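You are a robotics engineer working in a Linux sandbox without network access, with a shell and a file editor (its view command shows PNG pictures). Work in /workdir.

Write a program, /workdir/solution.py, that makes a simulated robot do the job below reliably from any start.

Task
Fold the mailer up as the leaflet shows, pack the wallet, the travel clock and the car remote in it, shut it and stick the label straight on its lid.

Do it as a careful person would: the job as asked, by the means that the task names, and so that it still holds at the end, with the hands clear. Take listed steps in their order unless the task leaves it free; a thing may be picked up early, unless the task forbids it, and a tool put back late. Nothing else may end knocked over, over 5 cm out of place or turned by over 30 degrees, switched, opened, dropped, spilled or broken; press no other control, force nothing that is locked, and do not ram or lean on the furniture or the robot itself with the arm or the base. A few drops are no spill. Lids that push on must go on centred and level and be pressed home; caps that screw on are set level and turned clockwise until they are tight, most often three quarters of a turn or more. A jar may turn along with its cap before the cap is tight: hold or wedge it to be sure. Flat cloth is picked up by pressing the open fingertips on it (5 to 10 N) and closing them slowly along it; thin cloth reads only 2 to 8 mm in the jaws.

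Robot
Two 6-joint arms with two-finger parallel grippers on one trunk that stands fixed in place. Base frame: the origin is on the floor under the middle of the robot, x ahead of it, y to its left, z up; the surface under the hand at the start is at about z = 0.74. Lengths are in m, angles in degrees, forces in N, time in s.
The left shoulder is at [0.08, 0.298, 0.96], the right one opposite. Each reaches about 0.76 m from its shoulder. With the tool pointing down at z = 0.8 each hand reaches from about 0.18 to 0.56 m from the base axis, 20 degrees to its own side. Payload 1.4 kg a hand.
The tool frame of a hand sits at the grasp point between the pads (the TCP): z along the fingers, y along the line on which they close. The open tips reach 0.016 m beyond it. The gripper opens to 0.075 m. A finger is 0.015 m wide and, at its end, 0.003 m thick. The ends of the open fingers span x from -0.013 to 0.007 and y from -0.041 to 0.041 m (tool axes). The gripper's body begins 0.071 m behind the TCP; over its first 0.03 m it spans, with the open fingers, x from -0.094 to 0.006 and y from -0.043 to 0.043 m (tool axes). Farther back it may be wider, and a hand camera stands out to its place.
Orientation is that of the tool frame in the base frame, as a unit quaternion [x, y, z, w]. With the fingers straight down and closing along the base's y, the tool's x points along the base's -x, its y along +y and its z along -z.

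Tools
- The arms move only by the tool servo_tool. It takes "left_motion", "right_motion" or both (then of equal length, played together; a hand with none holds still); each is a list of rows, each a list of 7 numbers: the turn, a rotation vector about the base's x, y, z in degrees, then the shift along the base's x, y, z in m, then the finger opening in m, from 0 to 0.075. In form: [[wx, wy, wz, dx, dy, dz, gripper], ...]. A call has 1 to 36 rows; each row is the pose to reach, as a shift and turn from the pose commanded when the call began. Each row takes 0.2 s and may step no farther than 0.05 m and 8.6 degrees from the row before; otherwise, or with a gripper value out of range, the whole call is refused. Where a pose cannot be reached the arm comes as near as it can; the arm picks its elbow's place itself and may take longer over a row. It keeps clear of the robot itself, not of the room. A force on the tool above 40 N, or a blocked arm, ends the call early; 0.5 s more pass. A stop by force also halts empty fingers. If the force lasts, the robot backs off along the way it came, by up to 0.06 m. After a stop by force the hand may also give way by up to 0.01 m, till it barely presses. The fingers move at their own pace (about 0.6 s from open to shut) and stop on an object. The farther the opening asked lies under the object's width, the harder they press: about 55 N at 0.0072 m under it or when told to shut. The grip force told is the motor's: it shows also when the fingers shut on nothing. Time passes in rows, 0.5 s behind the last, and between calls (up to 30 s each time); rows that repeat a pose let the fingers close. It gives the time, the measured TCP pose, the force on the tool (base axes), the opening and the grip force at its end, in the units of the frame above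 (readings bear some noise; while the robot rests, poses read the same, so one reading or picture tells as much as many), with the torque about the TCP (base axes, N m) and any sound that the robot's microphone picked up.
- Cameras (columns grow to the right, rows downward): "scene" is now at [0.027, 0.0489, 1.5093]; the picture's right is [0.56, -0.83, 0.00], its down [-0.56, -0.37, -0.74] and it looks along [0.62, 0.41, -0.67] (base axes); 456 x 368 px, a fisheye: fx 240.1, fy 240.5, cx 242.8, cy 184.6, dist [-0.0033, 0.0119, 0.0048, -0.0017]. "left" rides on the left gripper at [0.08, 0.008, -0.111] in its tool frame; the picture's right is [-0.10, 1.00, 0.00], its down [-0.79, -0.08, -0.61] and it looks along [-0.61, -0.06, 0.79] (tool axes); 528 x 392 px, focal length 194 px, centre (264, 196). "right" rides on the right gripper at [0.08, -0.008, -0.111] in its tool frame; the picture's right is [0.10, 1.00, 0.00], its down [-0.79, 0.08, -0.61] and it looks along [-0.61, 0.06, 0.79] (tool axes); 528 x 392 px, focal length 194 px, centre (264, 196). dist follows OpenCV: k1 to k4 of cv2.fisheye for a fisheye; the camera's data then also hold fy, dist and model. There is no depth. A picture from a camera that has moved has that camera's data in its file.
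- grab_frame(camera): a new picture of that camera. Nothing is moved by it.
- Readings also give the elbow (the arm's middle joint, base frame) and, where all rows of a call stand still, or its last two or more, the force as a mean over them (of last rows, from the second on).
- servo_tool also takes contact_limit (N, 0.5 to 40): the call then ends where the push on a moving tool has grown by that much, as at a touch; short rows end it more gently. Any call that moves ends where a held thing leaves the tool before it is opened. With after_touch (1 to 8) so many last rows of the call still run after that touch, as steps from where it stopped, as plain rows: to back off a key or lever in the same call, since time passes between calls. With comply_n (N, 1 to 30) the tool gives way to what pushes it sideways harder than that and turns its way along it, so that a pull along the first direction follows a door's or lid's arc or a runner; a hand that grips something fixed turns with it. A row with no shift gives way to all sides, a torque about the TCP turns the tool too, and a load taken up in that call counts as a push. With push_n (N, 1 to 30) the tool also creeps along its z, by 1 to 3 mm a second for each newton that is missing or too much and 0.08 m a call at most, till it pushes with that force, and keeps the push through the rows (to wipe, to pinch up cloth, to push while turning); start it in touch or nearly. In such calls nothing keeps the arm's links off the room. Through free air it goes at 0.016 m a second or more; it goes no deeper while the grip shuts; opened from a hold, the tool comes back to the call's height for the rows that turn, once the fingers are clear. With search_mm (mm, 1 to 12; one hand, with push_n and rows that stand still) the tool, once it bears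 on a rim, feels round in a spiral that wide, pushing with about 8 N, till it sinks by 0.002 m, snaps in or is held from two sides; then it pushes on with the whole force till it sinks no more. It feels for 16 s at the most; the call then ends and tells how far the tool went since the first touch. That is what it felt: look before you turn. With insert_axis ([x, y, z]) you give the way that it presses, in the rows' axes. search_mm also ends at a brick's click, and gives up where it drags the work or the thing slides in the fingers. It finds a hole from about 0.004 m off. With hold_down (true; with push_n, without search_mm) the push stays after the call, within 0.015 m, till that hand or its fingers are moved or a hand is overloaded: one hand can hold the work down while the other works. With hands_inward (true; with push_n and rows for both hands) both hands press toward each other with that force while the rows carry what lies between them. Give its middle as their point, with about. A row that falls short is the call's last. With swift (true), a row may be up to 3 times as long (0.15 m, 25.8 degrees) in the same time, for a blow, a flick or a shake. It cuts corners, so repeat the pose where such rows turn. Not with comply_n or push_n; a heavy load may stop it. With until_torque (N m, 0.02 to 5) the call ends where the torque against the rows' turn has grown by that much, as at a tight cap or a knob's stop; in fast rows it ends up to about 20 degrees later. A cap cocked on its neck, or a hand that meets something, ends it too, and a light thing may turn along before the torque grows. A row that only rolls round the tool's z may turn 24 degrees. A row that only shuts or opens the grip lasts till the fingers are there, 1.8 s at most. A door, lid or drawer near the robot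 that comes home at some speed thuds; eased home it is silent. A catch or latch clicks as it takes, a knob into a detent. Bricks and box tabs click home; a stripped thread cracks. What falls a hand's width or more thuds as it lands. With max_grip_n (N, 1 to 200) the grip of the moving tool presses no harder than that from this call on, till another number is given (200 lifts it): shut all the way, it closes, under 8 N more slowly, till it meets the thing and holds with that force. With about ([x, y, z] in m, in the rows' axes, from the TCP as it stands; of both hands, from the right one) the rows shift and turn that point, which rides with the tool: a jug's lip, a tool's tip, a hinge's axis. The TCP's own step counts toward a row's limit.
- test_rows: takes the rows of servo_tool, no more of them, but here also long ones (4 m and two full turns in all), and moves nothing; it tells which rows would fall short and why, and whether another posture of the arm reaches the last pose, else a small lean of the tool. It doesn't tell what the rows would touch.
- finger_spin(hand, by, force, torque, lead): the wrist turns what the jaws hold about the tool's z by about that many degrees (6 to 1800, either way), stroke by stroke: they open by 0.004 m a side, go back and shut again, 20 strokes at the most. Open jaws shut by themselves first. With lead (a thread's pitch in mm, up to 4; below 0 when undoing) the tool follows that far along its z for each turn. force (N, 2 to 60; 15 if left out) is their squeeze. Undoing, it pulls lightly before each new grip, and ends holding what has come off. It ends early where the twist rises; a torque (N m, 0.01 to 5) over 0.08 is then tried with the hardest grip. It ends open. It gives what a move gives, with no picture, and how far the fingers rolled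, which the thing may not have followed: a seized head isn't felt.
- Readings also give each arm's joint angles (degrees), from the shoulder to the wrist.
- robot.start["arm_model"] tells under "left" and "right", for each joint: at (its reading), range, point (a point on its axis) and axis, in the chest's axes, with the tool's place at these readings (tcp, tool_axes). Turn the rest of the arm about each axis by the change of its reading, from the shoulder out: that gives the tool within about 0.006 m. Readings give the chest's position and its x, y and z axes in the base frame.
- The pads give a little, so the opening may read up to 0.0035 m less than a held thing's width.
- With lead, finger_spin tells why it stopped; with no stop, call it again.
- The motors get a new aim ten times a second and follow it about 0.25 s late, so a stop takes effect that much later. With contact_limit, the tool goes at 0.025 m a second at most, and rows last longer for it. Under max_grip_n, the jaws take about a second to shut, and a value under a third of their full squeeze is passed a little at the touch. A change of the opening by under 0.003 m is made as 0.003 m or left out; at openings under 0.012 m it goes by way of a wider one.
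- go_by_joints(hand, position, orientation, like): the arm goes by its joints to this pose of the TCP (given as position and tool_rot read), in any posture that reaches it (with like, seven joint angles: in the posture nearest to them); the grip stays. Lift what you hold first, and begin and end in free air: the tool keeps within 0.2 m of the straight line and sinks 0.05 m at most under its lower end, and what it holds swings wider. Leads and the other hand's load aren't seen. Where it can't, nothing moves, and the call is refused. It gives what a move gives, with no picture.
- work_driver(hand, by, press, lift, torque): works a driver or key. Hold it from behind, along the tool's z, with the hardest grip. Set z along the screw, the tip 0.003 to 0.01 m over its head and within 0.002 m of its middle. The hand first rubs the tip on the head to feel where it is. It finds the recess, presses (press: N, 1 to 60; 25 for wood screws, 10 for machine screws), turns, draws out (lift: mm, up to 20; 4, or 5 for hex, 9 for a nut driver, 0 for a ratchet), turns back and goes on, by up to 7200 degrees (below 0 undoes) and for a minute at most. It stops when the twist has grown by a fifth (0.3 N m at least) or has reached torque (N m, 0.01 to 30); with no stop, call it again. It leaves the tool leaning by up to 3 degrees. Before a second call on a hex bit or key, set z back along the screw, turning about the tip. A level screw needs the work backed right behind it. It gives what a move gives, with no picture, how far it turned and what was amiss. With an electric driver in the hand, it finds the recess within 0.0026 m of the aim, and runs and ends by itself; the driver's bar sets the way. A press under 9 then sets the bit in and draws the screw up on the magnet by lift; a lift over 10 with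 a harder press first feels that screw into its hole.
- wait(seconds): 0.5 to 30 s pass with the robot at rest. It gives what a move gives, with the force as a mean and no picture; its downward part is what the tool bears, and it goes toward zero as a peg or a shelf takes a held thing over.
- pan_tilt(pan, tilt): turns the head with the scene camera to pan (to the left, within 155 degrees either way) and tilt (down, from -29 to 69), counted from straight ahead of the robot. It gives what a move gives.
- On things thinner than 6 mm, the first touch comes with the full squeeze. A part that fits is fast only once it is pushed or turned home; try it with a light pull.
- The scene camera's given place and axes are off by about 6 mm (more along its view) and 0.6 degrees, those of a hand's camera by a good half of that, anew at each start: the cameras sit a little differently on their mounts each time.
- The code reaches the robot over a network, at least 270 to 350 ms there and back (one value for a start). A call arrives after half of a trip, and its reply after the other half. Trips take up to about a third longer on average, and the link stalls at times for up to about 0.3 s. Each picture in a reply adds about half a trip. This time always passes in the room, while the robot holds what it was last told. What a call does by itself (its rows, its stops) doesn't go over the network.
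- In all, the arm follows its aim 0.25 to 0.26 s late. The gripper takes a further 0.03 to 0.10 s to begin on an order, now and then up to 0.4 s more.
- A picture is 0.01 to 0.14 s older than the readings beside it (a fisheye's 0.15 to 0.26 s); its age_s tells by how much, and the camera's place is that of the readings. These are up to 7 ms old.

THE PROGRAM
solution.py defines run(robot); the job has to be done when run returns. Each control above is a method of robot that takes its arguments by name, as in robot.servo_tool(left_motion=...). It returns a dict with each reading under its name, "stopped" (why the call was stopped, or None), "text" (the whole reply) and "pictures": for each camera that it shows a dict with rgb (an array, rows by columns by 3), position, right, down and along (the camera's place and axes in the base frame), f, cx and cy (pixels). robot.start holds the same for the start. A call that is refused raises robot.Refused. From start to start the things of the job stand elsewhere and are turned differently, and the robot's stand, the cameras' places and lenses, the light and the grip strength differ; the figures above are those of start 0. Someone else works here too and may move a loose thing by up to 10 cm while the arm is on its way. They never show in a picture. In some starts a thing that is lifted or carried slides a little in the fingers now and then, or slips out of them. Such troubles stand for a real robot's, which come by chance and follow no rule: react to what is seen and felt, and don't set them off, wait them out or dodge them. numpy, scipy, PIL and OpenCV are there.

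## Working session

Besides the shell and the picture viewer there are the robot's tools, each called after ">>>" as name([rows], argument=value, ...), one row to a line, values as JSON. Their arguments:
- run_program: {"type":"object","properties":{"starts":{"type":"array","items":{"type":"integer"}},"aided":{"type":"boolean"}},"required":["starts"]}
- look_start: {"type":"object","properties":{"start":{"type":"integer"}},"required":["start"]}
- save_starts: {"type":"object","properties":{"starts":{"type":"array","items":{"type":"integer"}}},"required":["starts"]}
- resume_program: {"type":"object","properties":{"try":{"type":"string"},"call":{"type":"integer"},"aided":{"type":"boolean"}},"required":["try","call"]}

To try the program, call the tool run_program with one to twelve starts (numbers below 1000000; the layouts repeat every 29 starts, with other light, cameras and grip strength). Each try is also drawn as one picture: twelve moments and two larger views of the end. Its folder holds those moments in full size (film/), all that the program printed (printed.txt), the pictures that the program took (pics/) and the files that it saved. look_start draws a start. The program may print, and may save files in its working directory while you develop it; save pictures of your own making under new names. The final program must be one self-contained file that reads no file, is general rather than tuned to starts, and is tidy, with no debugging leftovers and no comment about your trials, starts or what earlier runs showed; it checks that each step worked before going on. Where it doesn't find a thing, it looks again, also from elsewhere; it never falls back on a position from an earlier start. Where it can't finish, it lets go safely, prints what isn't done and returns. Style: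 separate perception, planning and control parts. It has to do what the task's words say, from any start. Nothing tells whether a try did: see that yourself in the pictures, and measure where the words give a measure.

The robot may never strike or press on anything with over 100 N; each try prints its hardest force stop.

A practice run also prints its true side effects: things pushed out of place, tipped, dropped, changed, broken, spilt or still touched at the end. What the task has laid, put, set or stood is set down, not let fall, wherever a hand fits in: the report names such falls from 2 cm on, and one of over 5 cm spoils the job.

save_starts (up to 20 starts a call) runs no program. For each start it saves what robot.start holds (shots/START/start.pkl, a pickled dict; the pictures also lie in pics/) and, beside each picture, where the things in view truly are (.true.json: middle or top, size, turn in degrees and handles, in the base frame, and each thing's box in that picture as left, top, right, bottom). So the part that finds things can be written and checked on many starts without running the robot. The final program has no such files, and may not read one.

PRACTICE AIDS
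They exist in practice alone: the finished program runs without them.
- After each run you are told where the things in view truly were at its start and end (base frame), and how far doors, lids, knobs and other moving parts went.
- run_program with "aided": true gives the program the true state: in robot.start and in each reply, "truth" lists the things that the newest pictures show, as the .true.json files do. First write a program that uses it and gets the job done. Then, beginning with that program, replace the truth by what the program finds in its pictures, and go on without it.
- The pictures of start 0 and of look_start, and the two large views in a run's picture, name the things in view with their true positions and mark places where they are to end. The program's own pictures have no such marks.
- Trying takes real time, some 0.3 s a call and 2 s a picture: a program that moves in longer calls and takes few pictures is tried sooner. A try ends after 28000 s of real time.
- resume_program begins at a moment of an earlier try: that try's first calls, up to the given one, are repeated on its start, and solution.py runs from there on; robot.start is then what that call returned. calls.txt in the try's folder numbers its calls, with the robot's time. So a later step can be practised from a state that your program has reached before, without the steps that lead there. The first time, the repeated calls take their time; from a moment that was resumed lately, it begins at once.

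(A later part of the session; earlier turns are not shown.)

```bash
cd /workdir; ls -la src dev; cat src/1_model.py
```

```text
dev:
total 268
drwxr-xr-x 3 agent agent  4096 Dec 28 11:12 .
drwxr-xr-x 9 agent agent  4096 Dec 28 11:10 ..
drwxr-xr-x 2 agent agent  4096 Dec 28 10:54 __pycache__
-rw-r--r-- 1 agent agent  2296 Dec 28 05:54 clear.py
-rw-r--r-- 1 agent agent   639 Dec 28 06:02 d1.py
-rw-r--r-- 1 agent agent   988 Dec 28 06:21 d2.py
-rw-r--r-- 1 agent agent   286 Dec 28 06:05 dry.py
-rw-r--r-- 1 agent agent  2522 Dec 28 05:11 flatfit.py
-rw-r--r-- 1 agent agent  4976 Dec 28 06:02 geo.py
-rw-r--r-- 1 agent agent   779 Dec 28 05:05 harness.py
-rw-r--r-- 1 agent agent  1703 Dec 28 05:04 kin.py
-rw-r--r-- 1 agent agent   649 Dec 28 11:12 ld.py
-rw-r--r-- 1 agent agent  8483 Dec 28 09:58 lib0.py
-rw-r--r-- 1 agent agent  1793 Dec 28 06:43 lib1.py
-rw-r--r-- 1 agent agent  2095 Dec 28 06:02 lib2.py
-rw-r--r-- 1 agent agent  2771 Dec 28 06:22 lib3.py
-rw-r--r-- 1 agent agent 14055 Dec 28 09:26 lib4.py
-rw-r--r-- 1 agent agent  8948 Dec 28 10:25 lib5.py
-rw-r--r-- 1 agent agent  1665 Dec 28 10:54 lib6.py
-rw-r--r-- 1 agent agent  2250 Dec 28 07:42 opt.py
-rwxr-xr-x 1 agent agent    69 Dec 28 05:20 out.sh
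-rw-r--r-- 1 agent agent  9722 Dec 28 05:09 p4.pkl
-rw-r--r-- 1 agent agent 10416 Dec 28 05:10 p4b.pkl
-rw-r--r-- 1 agent agent    63 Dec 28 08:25 r.sh
-rw-r--r-- 1 agent agent   111 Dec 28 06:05 res.sh
-rw-r--r-- 1 agent agent   505 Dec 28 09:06 s066.py
-rw-r--r-- 1 agent agent  1918 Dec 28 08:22 s_left.py
-rw-r--r-- 1 agent agent   761 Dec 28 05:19 show.py
-rw-r--r-- 1 agent agent  1712 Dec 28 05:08 t1.py
-rw-r--r-- 1 agent agent  1550 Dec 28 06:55 t10.py
-rw-r--r-- 1 agent agent   838 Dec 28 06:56 t11.py
-rw-r--r-- 1 agent agent   688 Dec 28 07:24 t12.py
-rw-r--r-- 1 agent agent   355 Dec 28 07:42 t13.py
-rw-r--r-- 1 agent agent  1078 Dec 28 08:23 t14.py
-rw-r--r-- 1 agent agent   651 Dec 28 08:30 t15.py
-rw-r--r-- 1 agent agent   871 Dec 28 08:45 t16.py
-rw-r--r-- 1 agent agent   862 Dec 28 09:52 t17.py
-rw-r--r-- 1 agent agent  1387 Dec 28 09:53 t18.py
-rw-r--r-- 1 agent agent  1469 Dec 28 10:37 t19.py
-rw-r--r-- 1 agent agent  2100 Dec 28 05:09 t2.py
-rw-r--r-- 1 agent agent   908 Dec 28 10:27 t20.py
-rw-r--r-- 1 agent agent   622 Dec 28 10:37 t21.py
-rw-r--r-- 1 agent agent   526 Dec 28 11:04 t22.py
-rw-r--r-- 1 agent agent  1684 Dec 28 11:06 t23.py
-rw-r--r-- 1 agent agent   630 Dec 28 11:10 t24.py
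-rw-r--r-- 1 agent agent  1271 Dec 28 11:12 t25.py
-rw-r--r-- 1 agent agent  2173 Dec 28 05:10 t3.py
-rw-r--r-- 1 agent agent   816 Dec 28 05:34 t4.py
-rw-r--r-- 1 agent agent  1166 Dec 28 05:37 t5.py
-rw-r--r-- 1 agent agent  1021 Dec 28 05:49 t6.py
-rw-r--r-- 1 agent agent  1365 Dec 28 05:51 t7.py
-rw-r--r-- 1 agent agent   609 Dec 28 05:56 t8.py
-rw-r--r-- 1 agent agent   433 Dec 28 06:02 t9.py
-rw-r--r-- 1 agent agent  1765 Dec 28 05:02 util.py
-rw-r--r-- 1 agent agent  1074 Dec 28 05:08 view.py

src:
total 64
drwxr-xr-x 2 agent agent  4096 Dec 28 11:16 .
drwxr-xr-x 9 agent agent  4096 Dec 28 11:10 ..
-rw-r--r-- 1 agent agent 14540 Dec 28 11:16 1_model.py
-rw-r--r-- 1 agent agent 18708 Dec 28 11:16 2_perception.py
-rw-r--r-- 1 agent agent 19592 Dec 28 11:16 3_planning.py
"""Folds the mailer, packs the wallet, the clock and the remote in it, shuts it and sticks the label on its lid.

Lengths are in mm, angles in degrees and forces in N. The world frame is the base frame raised to the table top, and
a pose on the table is (x, y, yaw). The mailer's own frame lies under the middle of its base, with x along its length
to the right and y toward the lid.

The parts of this file: models, perception, planning, control and the job itself.
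"""
import copy
import itertools
import re
from collections import namedtuple

import cv2
import numpy as np
from scipy.ndimage import map_coordinates
from scipy.optimize import least_squares
from scipy.sparse.csgraph import dijkstra
from scipy.spatial.distance import cdist
from scipy.spatial.transform import Rotation

X, Y, Z = 0, 1, 2
RIGHT, LEFT = 1, -1
SIDES = (RIGHT, LEFT)
NAME = {RIGHT: 'right', LEFT: 'left'}
TABLE_TOP = np.array([0., 0., 740.])


class Trouble(Exception):
    """A step did not work."""


# ======================================================================================================================
# Models
# ======================================================================================================================

def rot(axis, angle):
    """Rotation matrices about a coordinate axis."""
    cos, sin = cs(angle)
    i, j = (axis + 1) % 3, (axis + 2) % 3
    R = np.zeros(np.shape(angle) + (3, 3))
    R[..., axis, axis] = 1
    R[..., i, i] = R[..., j, j] = cos
    R[..., j, i], R[..., i, j] = sin, -sin
    return R


def cs(angle):
    return np.array([np.cos(np.radians(angle)), np.sin(np.radians(angle))])


def bearing(x, y):
    return np.degrees(np.arctan2(y, x))


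def wrap(angle, period=360):
    return (angle + period / 2) % period - period / 2


def ramp(x, xs, ys):
    return float(np.interp(x, xs, ys))


def unit(v):
    return v / (np.linalg.norm(v, axis=-1, keepdims=True) + 1e-12)


def rotation(vector):
    return Rotation.from_rotvec(np.radians(vector)).as_matrix()


def turn_between(start, end):
    """The rotation vector that takes one set of axes to another."""
    return np.degrees(Rotation.from_matrix(end @ np.swapaxes(start, -1, -2)).as_rotvec())


def apply(R, v):
    return (R @ np.asarray(v, float)[..., None])[..., 0]


def frame(pose):
    """Axes and origin of poses on the table."""
    pose = np.asarray(pose, float)
    return rot(Z, pose[..., 2]), pose * [1, 1, 0]


def to_world(pose, points):
    R, t = frame(pose)
    return np.asarray(points, float) @ np.swapaxes(R, -1, -2) + (t if t.ndim == 1 else t[..., None, :])


def to_local(pose, points):
    R, t = frame(pose)
    return (np.asarray(points, float) - t) @ R


class Arm:
    """One arm's kinematics. The errors are the joints' offsets and the camera's and the shoulder's turn and shift."""

    JOINTS = (((0, 0, 0), Z), ((20, 0, 0), Y), ((0, 0, 264), Y), ((-60, 0, 245), Y), ((0, 0, 74), X), ((0, 0, 0), Z))
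    TOOL = np.array([44.3, 0, 166.2])
    LOW, HIGH = np.array([-148, -88, 20, -88, -88, -118]), np.array([148, 118, 175, 88, 88, 118])
    WEIGHTS = 9.81 * np.array([1.47, 0.98, 0.47, 0.4, 0.7])
    SAG = np.array([0, 0.05, 0.05, 0.48, 1.1, 1.1])            # degrees per N m, beyond the motors' readings
    GIVE = SAG + np.degrees(1 / np.array([80, 80, 80, 16, 11.5, 11]))
    CAMERA_TURN = {LEFT: (-28.47, -31.35, 91.76), RIGHT: (-30.6, -27.71, 81.09)}

    # The body as spheres (x, y, z, radius): of one finger, of the hand and of the links by their number.
    FINGER = np.array([(0, 1, 9, 8), (-6, 2, -3, 11), (-2, 4, -20, 12), (-19, 4, -20, 13), (-2, 7, -38, 14),
                       (-22, 7, -38, 14), (-42, 7, -41, 14), (-4, 12, -53, 16), (-30, 12, -53, 16),
                       (-58, 12, -53, 16), (-84, 12, -54, 15)], float)
    HAND = np.array([(x, y, -73, 19) for x in (-80, -55, -30, -5) for y in (-28, 0, 28)]
                    + [(-44, 0, z, 31) for z in (-100, -125, -150, -175)] + [(-82, 0, -96, 18), (83, 0, -116, 24)]
                    + [(x, 0, -116, 10) for x in (0, 16, 32, 48)], float)
    LINKS = {1: np.array([(0, 0, z, 45) for z in range(44, 265, 55)], float),
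             2: np.array([(-60, 0, z, 36) for z in range(0, 246, 35)], float),
             3: np.array([(0, -15, 0, 38), (0, 15, 0, 38), (-35, 0, 30, 28), (-35, 0, 74, 32), (-58, 0, 74, 32),
                          (-80, 0, 74, 32)], float)}

    def __init__(self, side, errors=np.zeros(18)):
        self.offsets = errors[:6]
        self.camera_axes = rotation(errors[6:9]) @ rotation(self.CAMERA_TURN[side])
        self.camera_place = [80, -8 * side, -111] + errors[9:12]
        self.base_axes = rotation(errors[12:15])
        self.base = [60, -300 * side, 220] + errors[15:]

    def links(self, q):
        """Axes and origin of each link, and last of the tool."""
        R, p, links = self.base_axes, self.base + np.zeros(q.shape[:-1] + (3,)), []
        for j, (offset, axis) in enumerate(self.JOINTS):
            p = p + apply(R, offset)
            R = R @ rot(axis, q[..., j])
            links.append((R, p))
        return links + [(R, p + apply(R, self.TOOL))]

    def tool(self, q):
        return self.links(q)[-1]

    def camera(self, q):
        R, p = self.tool(q)
        return R @ self.camera_axes, p + apply(R, self.camera_place)

    def solve(self, R, p):
        """Joint angles for poses of the tool. Where a pose is too far, the elbow comes out beyond its limit."""
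        wrist = (p - apply(R, self.TOOL) - self.base) @ self.base_axes
        swing = bearing(wrist[..., 0], wrist[..., 1])
        M = rot(Z, -swing) @ self.base_axes.T @ R
        pitch = bearing(M[..., 2, 2], M[..., 0, 2]) % 360
        ahead = np.hypot(wrist[..., 0], wrist[..., 1]) - 20 - 74 * cs(pitch)[1]
        up = wrist[..., 2] - 74 * cs(pitch)[0]
        upper, fore, span = 264, np.hypot(60, 245), np.hypot(ahead, up)
        bend = np.degrees(np.arccos(np.clip((span ** 2 - upper ** 2 - fore ** 2) / (2 * upper * fore), -1, 1)))
        shoulder = bearing(up, ahead) - bearing(upper + fore * cs(bend)[0], fore * cs(bend)[1])
        elbow = bend + bearing(245, 60)
        side_bend = -np.degrees(np.arcsin(np.clip(M[..., 1, 2], -1, 1)))
        roll = bearing(M[..., 1, 1], M[..., 1, 0])
        return np.stack([swing, shoulder, elbow, pitch - shoulder - elbow, side_bend, roll], -1)

    def slack(self, q):
        """How far the joints are from their ends."""
        return np.minimum(q - self.LOW, self.HIGH - q).min(-1)

    def torques(self, links, point, force, torque=0):
        """The joints' torques (N m) that go with a force at a point of the last link, and a torque on it."""
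        return np.stack([((np.cross(point - p, force) / 1000 + torque) * R[..., axis]).sum(-1)
                         for (R, p), (_, axis) in zip(links, self.JOINTS)], -1)

    def sag(self, q):
        """How far the arm's weight bends the links."""
        links = self.links(q)
        p = [origin for _, origin in links]
        middles = [(p[1] + p[2]) / 2, (p[2] + p[3]) / 2, (p[3] + p[4]) / 2, p[4], p[4] + apply(links[5][0], (5, 0, 80))]
        return self.SAG * sum(self.torques(links, middle, (0, 0, -weight)) * (np.arange(6) <= j + 1)
                              for j, (middle, weight) in enumerate(zip(middles, self.WEIGHTS)))

    def from_motors(self, motors):
        return motors + self.offsets + self.sag(motors)

    def to_motors(self, q):
        return q - self.offsets - self.sag(q - self.offsets)

    def spheres(self, q, grip, load=np.zeros((0, 4))):
        """Middles and radii of the spheres that cover the arm and what it holds."""
        links = self.links(q)
        finger = self.FINGER + [0, grip / 2, 0, 0]
        groups = [(links[j], balls) for j, balls in self.LINKS.items()]
        groups.append((links[-1], np.vstack([self.HAND, finger, finger * [1, -1, 1, 1], load])))
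        middles = [balls[:, :3] @ np.swapaxes(R, -1, -2) + p[..., None, :] for (R, p), balls in groups]
        return np.concatenate(middles, -2), np.concatenate([balls[:, 3] for _, balls in groups])


class Solid:
    """A convex prism with points along its edges. A shape is a list of (solid, axes, origin)."""

    def __init__(self, outline, bottom, top, spacing=5):
        count = len(outline)
        self.outline = np.array(outline, float)
        self.corners = np.array([(x, y, z) for z in (top, bottom) for x, y in outline], float)
        low, high = self.corners.min(0), self.corners.max(0)
        self.middle, self.half = (low + high) / 2, (high - low) / 2
        ends = [(base + i, base + (i + 1) % count) for base in (0, count) for i in range(count)]
        ends += [(i, i + count) for i in range(count) if top - bottom > 2 * spacing]
        self.starts, finishes = self.corners[np.array(ends).T]
        self.tangents = unit(finishes - self.starts)
        counts = (np.linalg.norm(finishes - self.starts, axis=1) / spacing).astype(int)
        self.edge_of = np.repeat(np.arange(len(ends)), counts)
        along = np.concatenate([(np.arange(n) + 0.5) / max(n, 1) for n in counts])[:, None]
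        self.points = self.starts[self.edge_of] * (1 - along) + finishes[self.edge_of] * along

    def distance(self, points):
        """Signed distance of points in the solid's frame from the box around it."""
        beyond = np.abs(points - self.middle) - self.half
        return np.linalg.norm(np.maximum(beyond, 0), axis=-1) + np.minimum(beyond.max(-1), 0)


def rectangle(x0, x1, y0, y1):
    return [(x0, y0), (x1, y0), (x1, y1), (x0, y1)]


def block(length, width, height, bottom=0, spacing=5):
    return Solid(rectangle(-length / 2, length / 2, -width / 2, width / 2), bottom, bottom + height, spacing)


def moved(shape, R, t):
    return [(solid, R @ axes, R @ origin + t) for solid, axes, origin in shape]


def alone(solid, axes=np.eye(3), origin=(0, 0, 0)):
    return [(solid, axes, np.array(origin, float))]


def corners_of(shape):
    return np.concatenate([solid.corners @ R.T + t for solid, R, t in shape])


Panel = namedtuple('Panel', 'parent hinge axis sense solid')
BOARD = 3


def part(side, name):
    return f'{NAME[side]} {name}'


def mailer_panels():
    """The panels of the flat blank, each after the one on which it hinges."""
    def panel(parent, hinge, axis, sense, outline):
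        return Panel(parent, np.array([*hinge, BOARD / 2]), axis, sense, Solid(outline, 0, BOARD))

    tuck = [(83, 215), (83, 260), (77, 274.5), (63, 280.5)]
    ear = np.array([(95, 52.5), (140.6, 57), (140.6, 102.5), (115.6, 117.2), (95, 118.7)])
    wing = np.array([(87, 123), (110, 128.2), (130.3, 142.2), (149.6, 163.5), (149.6, 186.9), (87, 209)])
    inner = np.array([(176, -46.6), (246.2, -43.6), (246.2, 43.6), (176, 46.6)])
    panels = {'base': panel(None, (0, 0), X, 0, rectangle(-98, 98, -49, 49)),
              'front': panel('base', (0, -49), X, -1, rectangle(-95, 95, -120.7, -49)),
              'back': panel('base', (0, 49), X, 1, rectangle(-95, 95, 49, 120)),
              'lid': panel('back', (0, 120), X, 1, rectangle(-87, 87, 120, 215)),
              'tuck': panel('lid', (0, 215), X, 1, tuck + [(-x, y) for x, y in tuck[::-1]])}
    for side in SIDES:
        for name, parent, x, outline in (('front ear', 'front', 95, ear * [1, -1]),
                                         ('back ear', 'back', 95, ear),
                                         ('wing', 'lid', 87, wing),
                                         ('outer', 'base', 98, np.array(rectangle(98, 170, -50.9, 50.9))),
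                                         ('top', part(side, 'outer'), 170, np.array(rectangle(170, 176, -47, 47))),
                                         ('inner', part(side, 'top'), 176, inner)):
            panels[part(side, name)] = panel(parent, (side * x, 0), Y, -side, outline * [side, 1])
    return panels


PANELS = mailer_panels()


def panel_frames(folds):
    frames = {'base': (np.eye(3), np.zeros(3))}
    for name, panel in PANELS.items():
        if panel.parent:
            R, t = frames[panel.parent]
            fold = rot(panel.axis, panel.sense * folds.get(name, 0))
            frames[name] = R @ fold, R @ (panel.hinge - fold @ panel.hinge) + t
    return frames


def mailer_shape(folds):
    return [(PANELS[name].solid, R, t) for name, (R, t) in panel_frames(folds).items()]


ITEM_SIZES = {'remote': (78, 34, 16), 'clock': (72, 50, 16), 'wallet': (92, 56, 16)}
FEEDER_HEIGHT = 75
SHAPES = {**{name: alone(block(*size, spacing=3)) for name, size in ITEM_SIZES.items()},
          'feeder': alone(block(120, 118, FEEDER_HEIGHT), origin=(0, 48, 0)),
          'label': alone(block(62, 70, 0.3, FEEDER_HEIGHT, spacing=2)),
          'leaflet': alone(Solid(rectangle(-212, 212, 0, 300), -3, 0, 10), rot(X, 60))
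          + alone(Solid(rectangle(-212, 212, 0, 185), 0, 3, 10))}
TRUNK = alone(Solid(rectangle(-150, 160, -450, 450), 60, 150, 500)) + alone(block(70, 70, 700, 150, 500))


class World:
    """What is known of the things: the table's outline, their poses and the mailer's folds."""

    def __init__(self):
        self.table = np.array(rectangle(150, 900, -750, 750), float)
        self.poses = {}
        self.folds = {name: 0. for name in PANELS if name != 'base'}

    def shape(self, name, pose=None):
        shape = mailer_shape(self.folds) if name == 'mailer' else SHAPES[name]
        return moved(shape, *frame(self.poses[name] if pose is None else pose))

    def furniture(self):
        """What is to stay untouched: the trunk, the room beyond the table's far sides, the feeder and the leaflet."""
        (_, right), (far, left) = self.table.min(0), self.table.max(0)
        wall = block(2000, 2000, 1000, spacing=2000)
        walls = [(wall, np.eye(3), np.array([x, y, 0.])) for x, y in ((far + 1020, 0), (0, left + 1020), (0, right - 1020))]
        return TRUNK + walls + sum((self.shape(name) for name in ('feeder', 'label', 'leaflet') if name in self.poses), [])

    def obstacles(self, but=()):
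        loose = [name for name in ('mailer', *ITEM_SIZES) if name in self.poses and name not in but]
        return self.furniture() + sum((self.shape(name) for name in loose), [])

    def inside_table(self, points):
        """How far points lie within the table's outline."""
        along = unit(np.roll(self.table, -1, 0) - self.table)
        inward = along[:, ::-1] * [-1, 1]
        inward *= np.sign(((self.table.mean(0) - self.table) * inward).sum(1))[:, None]
        return (np.asarray(points)[..., :2] @ inward.T - (self.table * inward).sum(1)).min(-1)
```

```bash
cd /workdir; cat src/2_perception.py
```

```text
# ======================================================================================================================
# Perception
# ======================================================================================================================

class Picture:
    """A picture with its camera's place and its pixels sorted by colour, measured against the table's own."""

    def __init__(self, shot, axes, origin, arms, tint=None):
        self.axes, self.origin = axes, origin
        self.focal = np.array([shot['f'], shot.get('fy', shot['f'])])
        self.fisheye = shot['dist'] if shot.get('model') == 'fisheye' else None
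        self.centre = np.array([shot['cx'], shot['cy']]) - 0.5
        self.rgb = cv2.GaussianBlur(np.asarray(shot['rgb'], np.float32), (0, 0), 0.7)
        log = np.log(self.rgb + 5)
        warm, red, light = log[..., 0] - log[..., 2], log[..., 0] - log[..., 1], log.mean(2)
        if tint is None:
            lit = light > np.log(35)
            bluest = lit & (np.abs(warm - np.percentile(warm[lit], 4)) < 0.1)
            tint = np.median(warm[bluest]), np.median(red[bluest])
        self.tint = tint
        warm, red = warm - tint[0], red - tint[1]
        table = warm < 0.14
        light = light - np.median(light[table & (light > np.log(35))] if table.mean() > 0.03 else light)
        table &= light > -0.9
        card = (warm > 0.55) & (red < 0.62)
        seen = ~self.hidden_by(*arms)
        grey = seen & ~table & (warm < 0.55)
        self.layers = {'table': table, 'card': card, 'ground': table | card, 'thing': seen & ~table & ~card,
                       'red': seen & (red > 0.62), 'pale': grey & (light > -0.15), 'dark': grey & (light < -0.25),
                       'white': grey & (light > 0.1)}
        self.layers['not white'] = ~self.layers['white'] & (light < 0.35) & seen

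    def project(self, points):
        local = (points - self.origin) @ self.axes
        if self.fisheye is None:
            return self.centre + self.focal * local[..., :2] / np.maximum(local[..., 2:], 5)
        off = np.linalg.norm(local[..., :2], axis=-1, keepdims=True) + 1e-9
        angle = np.arctan2(off, local[..., 2:])
        bent = angle * np.polyval([*self.fisheye[::-1], 1], angle ** 2)
        return self.centre + self.focal * local[..., :2] * bent / off

    def paint(self, clouds):
        """The mask of the pixels that convex clouds of points cover."""
        mask = np.zeros(self.rgb.shape[:2], np.uint8)
        for cloud in clouds:
            cloud = cloud[(cloud - self.origin) @ self.axes[:, 2] > 15]
            if len(cloud) > 2:
                cv2.fillConvexPoly(mask, cv2.convexHull((16 * self.project(cloud)).astype(np.int32)), 1, shift=4)
        return mask > 0

    def cover(self, shape):
        return self.paint(np.vstack([solid.corners, solid.points[::3]]) @ R.T + t for solid, R, t in shape)

    def hidden_by(self, middles, radii):
        apart = np.linalg.norm(middles - self.origin, axis=1) > radii + 35
        ball = unit(np.array([v for v in itertools.product((-1, 0, 1), repeat=3) if any(v)], float))
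        return self.paint(middles[apart, None] + (radii[apart, None, None] + 3) * ball)

    def read(self, mask, pixels):
        """A mask's values at pixels; False outside the picture."""
        u, v = np.moveaxis(np.round(pixels).astype(int), -1, 0)
        height, width = mask.shape
        return (u >= 0) & (u < width) & (v >= 0) & (v < height) & mask[v.clip(0, height - 1), u.clip(0, width - 1)]

    def silhouette(self, shape):
        """The points on a shape's outline in this picture: their solid, place in it, pixel and outward normal."""
        found = []
        for number, (solid, R, t) in enumerate(shape):
            eye = (self.origin - t) @ R
            across = unit(np.cross(solid.starts - eye, solid.tangents))
            heights = (solid.corners - eye) @ across.T
            sense = (heights.max(0) < 0.01).astype(int) - (heights.min(0) > -0.01)
            chosen = sense[solid.edge_of] != 0
            edges, local = solid.edge_of[chosen], solid.points[chosen]
            if solid.half[2] <= BOARD / 2:      # a board's cut edge is dark: the edge that shows is its near face's
                local[:, 2] = solid.middle[2] + np.copysign(solid.half[2], eye[2])
            found.append((np.full(len(edges), number), local, local @ R.T + t, solid.tangents[edges] @ R.T,
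                          (sense[:, None] * across)[edges] @ R.T))
        owners, local, points, tangents, outward = map(np.concatenate, zip(*found))
        pixels = self.project(points)
        normals = unit(self.project(points + 0.2 * tangents) - pixels)[:, ::-1] * [1, -1]
        normals *= np.sign(((self.project(points + 0.2 * outward) - pixels) * normals).sum(1, keepdims=True))
        clear = ~self.cover(shape)
        free = self.read(clear, pixels + 2.8 * normals) & self.read(clear, pixels + 4.5 * normals)
        free &= (points - self.origin) @ self.axes[:, 2] > 30
        return owners[free], local[free], pixels[free], normals[free]

    def find_edges(self, pixels, normals, radius, inside, outside):
        """Where along each normal one layer gives way to another: whether it does, and how many pixels out."""
        steps = np.arange(-radius - 3, radius + 3.1, 0.5)
        track = pixels[:, None] + steps[:, None] * normals[:, None]
        colours = np.stack([map_coordinates(self.rgb[..., c], [track[..., 1], track[..., 0]], order=1)
                            for c in range(3)], -1)
        change = np.linalg.norm(colours[:, 7:-3] - colours[:, 3:-7], axis=-1)
        peak = (change[:, 1:-1] >= change[:, :-2]) & (change[:, 1:-1] >= change[:, 2:])
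        valid = self.read(self.layers[inside], track[:, 1:-11]) & self.read(self.layers[outside], track[:, 11:-1])
        strength = change[:, 1:-1] * peak * valid / (1 + (steps[6:-6] / (2 * radius)) ** 2)
        best, rows = strength.argmax(1), np.arange(len(pixels))
        before, at, after = (change[rows, best + k] for k in range(3))
        fine = np.clip(0.25 * (before - after) / np.minimum(before - 2 * at + after, -1e-6), -0.25, 0.25)
        return strength[rows, best] > 8, steps[6:-6][best] + fine

    def shadow(self, points):
        """Where on the table's plane the camera sees points."""
        return (self.origin + (points - self.origin) * self.origin[2] / (self.origin[2] - points[:, 2:]))[:, :2]


PLAN_STEP = 4


def plan_grid(middle, half):
    xs, ys = (m + PLAN_STEP * np.arange(-(h // PLAN_STEP), h // PLAN_STEP + 1) for m, h in zip(middle, half))
    return np.stack(np.meshgrid(xs, ys, 0., indexing='ij'), -1)[:, :, 0]


def find_table(picture):
    """The rectangle round the table's colour."""
    grid = plan_grid((600, 0), (480, 950))
    blue = picture.read(picture.layers['table'], picture.project(grid)).astype(np.uint8)
    _, patches, stats, _ = cv2.connectedComponentsWithStats(cv2.morphologyEx(blue, cv2.MORPH_OPEN, np.ones((7, 7))))
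    if len(stats) < 2:
        raise Trouble('the table is not in view')
    large = 1 + np.flatnonzero(stats[1:, cv2.CC_STAT_AREA] > 0.1 * stats[1:, cv2.CC_STAT_AREA].max())
    return cv2.boxPoints(cv2.minAreaRect(grid[np.isin(patches, large)][:, :2].astype(np.float32))).astype(float)


def match(picture, world, shape, look, guess, reach, yaws):
    """The pose near a guess at which a shape's shadow best covers its colour and is ringed by the ground's."""
    shadows = [[picture.shadow(corners_of([one])) for one in moved(shape, *frame([*guess[:2], yaw]))] for yaw in yaws]
    cloud = np.concatenate(sum(shadows, []))
    middle, half = (cloud.max(0) + cloud.min(0)) / 2, np.ptp(cloud, axis=0) / 2 + 24
    grid, patch = plan_grid(middle, half + reach), plan_grid(middle, half)
    pixels, on_table = picture.project(grid), world.inside_table(grid) > 0
    colour, ground = (np.float32(picture.read(picture.layers[name], pixels) & on_table) for name in (look.colour, look.ground))
    best = (-np.inf, None)
    for yaw, shadow in zip(yaws, shadows):
        mask = np.zeros(patch.shape[:2], np.uint8)
        for points in shadow:
            cells = 16 * (points - patch[0, 0, :2])[:, ::-1] / PLAN_STEP
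            cv2.fillConvexPoly(mask, cv2.convexHull(cells.astype(np.int32)), 1, shift=4)
        ring = cv2.dilate(mask, np.ones((9, 9))) - mask
        scores = cv2.matchTemplate(colour - ground, np.float32(mask / mask.sum() - ring / ring.sum()) / 4, cv2.TM_CCORR)
        scores += cv2.matchTemplate(colour, np.float32(mask / mask.sum()) / 4, cv2.TM_CCORR)
        scores += cv2.matchTemplate(ground, np.float32(ring / ring.sum()) / 4, cv2.TM_CCORR)
        cell = np.unravel_index(scores.argmax(), scores.shape)
        if scores[cell] > best[0]:
            shift = PLAN_STEP * (cell - (np.array(scores.shape) - 1) / 2)
            best = scores[cell], np.array([*(guess[:2] + shift * (1 - corners_of(shape)[:, 2].mean() / picture.origin[2])), yaw])
    return best[1], best[0] / 1.5


Fit = namedtuple('Fit', 'values covariance count share')


def fit(pictures, shape_of, start, spread, inside, outside, radii):
    """The values near a start for which a shape's outline lies on the edges in the pictures."""
    start = np.array(start, float)
    values, prior, nudge = start.copy(), np.diag(1 / np.square(spread, dtype=float)), 0.05
    for radius in radii:
        shape = shape_of(values)
        nudged = [[np.array(column) for column in list(zip(*shape_of(values + nudge * e)))[1:]] for e in np.eye(len(start))]
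        slopes, gaps, expected = [np.zeros((0, len(start)))], [np.zeros(0)], 0
        for picture in pictures:
            owners, local, pixels, normals = picture.silhouette(shape)
            if not len(owners):
                continue
            found, gap = picture.find_edges(pixels, normals, radius, inside, outside)
            shifts = [((picture.project(apply(R[owners], local) + t[owners]) - pixels) * normals).sum(1) for R, t in nudged]
            slopes.append(np.stack(shifts, 1)[found] / nudge)
            gaps.append(gap[found])
            expected += (picture.read(picture.layers[inside], pixels - 3 * normals)
                         | picture.read(picture.layers[outside], pixels - 3 * normals)).sum()
        slopes, gaps, step = np.concatenate(slopes), np.concatenate(gaps), np.zeros(len(start))
        for scale in radius * np.array([1, 0.5, 0.3, 0.2, 0.2]):
            weights = 1 / (1 + ((gaps - slopes @ step) / scale) ** 2)
            information = slopes.T @ (weights[:, None] * slopes) + prior
            step = np.linalg.solve(information, slopes.T @ (weights * gaps) + prior @ (start - values))
        values += step
    count = int((np.abs(gaps - slopes @ step) < 1.5).sum())
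    return Fit(values, np.linalg.inv(information), count, count / max(expected, 1))


# How a thing looks: its colour and the ground's for finding it, and the layers on the two sides of its outline.
Look = namedtuple('Look', 'colour ground inside outside period')
LOOKS = {'mailer': Look('card', 'table', 'card', 'table', 360),
         'wallet': Look('red', 'ground', 'thing', 'ground', 180),
         'clock': Look('pale', 'ground', 'thing', 'ground', 180),
         'remote': Look('dark', 'ground', 'thing', 'ground', 180),
         'feeder': Look('thing', 'ground', 'thing', 'ground', 90),
         'leaflet': Look('pale', 'table', 'thing', 'table', 360),
         'label': Look('white', 'not white', 'white', 'not white', 180)}
Sighting = namedtuple('Sighting', 'camera motors axes origin weight placing')


class Calibration:
    """The errors of both arms and of the scene camera, worked out from sightings of the flat blank."""

    ARM_SPREAD = np.r_[0.7, 1, 1, 1.5, 1.5, 3, [0.25] * 3, [3.5] * 3, [0.5] * 3, [5] * 3]
    SCENE_SPREAD = np.r_[[0.6] * 3, 6, 6, 9]
    HAND_NOISE, SCENE_NOISE = np.r_[[0.05] * 3, [0.3] * 3], np.r_[[0.01] * 3, [0.1] * 3]

    def __init__(self):
        self.errors = np.zeros(42)
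        self.placings = []
        self.sightings = []

    def arm(self, side, errors=None):
        errors = self.errors if errors is None else errors
        return Arm(side, errors[:18] if side == RIGHT else errors[18:36])

    def scene(self, axes, origin, errors=None):
        errors = self.errors if errors is None else errors
        return axes @ rotation(errors[36:39]), origin + axes @ errors[39:42]

    def add(self, picture, camera, state):
        """Measures a camera's place from the blank. state holds the arm's motor angles or the scene camera's place."""
        pose, origin = self.placings[-1], picture.origin
        blank = moved(mailer_shape({}), *frame(pose))

        def seen_from(shift):
            back = rotation(shift[:3]).T
            return moved(blank, back, origin - back @ (origin + shift[3:]))

        first = not any(s.camera == camera for s in self.sightings)
        radii = (8, 5, 3, 3) if camera == 'scene' else (40, 28, 18, 10, 5, 3, 3) if first else (24, 14, 8, 4, 3)
        found = fit([picture], seen_from, np.zeros(6), [4] * 3 + [15] * 3, 'card', 'table', radii)
        if found.count < 70 or found.share < 0.6:
            return False
        R, t = frame(pose)
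        noise = self.SCENE_NOISE if camera == 'scene' else self.HAND_NOISE
        weight = np.linalg.cholesky(np.linalg.inv(0.5 * found.covariance + np.diag(noise ** 2))).T
        self.sightings.append(Sighting(camera, state, R.T @ rotation(found.values[:3]) @ picture.axes,
                                       R.T @ (origin + found.values[3:] - t), weight, len(self.placings) - 1))
        return True

    def misfits(self, values):
        """How far each sighting lies from what the errors and the blank's placings predict, in spreads."""
        placings, misfits = values[42:].reshape(-1, 3), np.zeros((len(self.sightings), 6))
        for camera in {s.camera for s in self.sightings}:
            numbers = [n for n, s in enumerate(self.sightings) if s.camera == camera]
            _, states, axes, origins, weights, placing = zip(*(self.sightings[n] for n in numbers))
            if camera == 'scene':
                own_axes, own_origins = self.scene(*map(np.array, zip(*states)), values)
            else:
                arm = self.arm(camera, values)
                own_axes, own_origins = arm.camera(arm.from_motors(np.array(states)))
            R, t = frame(placings[list(placing)])
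            gaps = np.hstack([turn_between(R @ np.array(axes), own_axes), own_origins - apply(R, origins) - t])
            misfits[numbers] = apply(np.array(weights), gaps)
        return misfits

    def solve(self):
        spread = np.r_[self.ARM_SPREAD, self.ARM_SPREAD, self.SCENE_SPREAD]
        values = least_squares(lambda v: np.r_[self.misfits(v).ravel(), v[:42] / spread],
                               np.r_[self.errors, np.ravel(self.placings)], loss='soft_l1', f_scale=2.5, max_nfev=8).x
        self.errors, self.placings = values[:42], list(values[42:].reshape(-1, 3))
        return np.sqrt(np.mean(self.misfits(values) ** 2))


class Eyes:
    """Takes pictures and keeps the world up to date with them. A camera is 'scene' or a hand's side."""

    def __init__(self, rig, world):
        self.rig, self.world = rig, world
        self.calibration = Calibration()
        self.tints = {}

    def take(self, camera):
        """A new picture, and the state of the camera from which its place was reckoned."""
        shot = self.rig.grab(camera)
        if camera == 'scene':
            u, _, v = np.linalg.svd(np.array([shot['right'], shot['down'], shot['along']]).T)
            state = u @ v, 1000 * np.array(shot['position']) - TABLE_TOP
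            place = self.calibration.scene(*state)
        else:
            hand = self.rig.hands[camera]
            state = hand.bent_motors()
            place = hand.arm.camera(hand.arm.from_motors(state))
        arms = [np.concatenate(parts) for parts in zip(*(hand.spheres() for hand in self.rig.hands.values()))]
        picture = Picture(shot, *place, arms, self.tints.get(camera))
        self.tints[camera] = picture.tint
        return picture, state

    def pictures(self, *cameras):
        return [self.take(camera)[0] for camera in cameras]

    def calibrate(self, camera):
        picture, state = self.take(camera)
        if not self.calibration.add(picture, camera, state):
            return False
        self.misfit = self.calibration.solve()
        for side, hand in self.rig.hands.items():
            hand.arm = self.calibration.arm(side)
        self.world.poses['mailer'] = self.calibration.placings[-1]
        return True

    def search(self, name, picture, guess=(500, 0, 0), reach=(400, 760), turn=180, step=10):
        """The coarse pose of a thing near a guess, or None."""
        shape, look, pose = self.world.shape(name, (0, 0, 0)), LOOKS[name], np.array(guess, float)
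        turn = min(turn, look.period / 2)
        pose, _ = match(picture, self.world, shape, look, pose, np.array(reach), pose[2] + np.arange(-turn, turn + 1, step))
        pose, score = match(picture, self.world, shape, look, pose, np.array([40, 40]), pose[2] + step * np.arange(-1, 1.1, 0.25))
        self.score = score
        return pose if score > 0.3 else None

    def refine(self, name, pictures, guess, radii=(8, 5, 3), spread=(12, 12, 10)):
        look = LOOKS[name]
        return fit(pictures, lambda pose: self.world.shape(name, pose), guess, spread, look.inside, look.outside, radii)

    def scan_fold(self, pictures, name, angles):
        """Sets a fold to the angle at which the mailer covers most card and least table in the pictures."""
        R, t = frame(self.world.poses['mailer'])
        worth = [p.layers['card'].astype(float) - p.layers['table'] for p in pictures]
        sizes = [np.sum((p.origin - t) ** 2) / np.prod(p.focal) for p in pictures]
        scores = []
        for angle in angles:
            shape = moved(mailer_shape({**self.world.folds, name: angle}), R, t)
            scores.append(sum(size * w[p.cover(shape)].sum() for p, w, size in zip(pictures, worth, sizes))
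                          - 0.5 * abs(angle - self.world.folds[name]))
        self.world.folds[name] = float(angles[int(np.argmax(scores))])

    def fit_mailer(self, pictures, loose, radii, spread=(8, 8, 4)):
        """Fits the mailer's pose and its loose folds to the pictures."""
        world = self.world

        def shape_of(values):
            return moved(mailer_shape({**world.folds, **dict(zip(loose, values[3:]))}), *frame(values[:3]))

        start = np.r_[world.poses['mailer'], [world.folds[name] for name in loose]]
        return fit(pictures, shape_of, start, np.r_[spread, [4] * len(loose)], 'card', 'table', radii)
```

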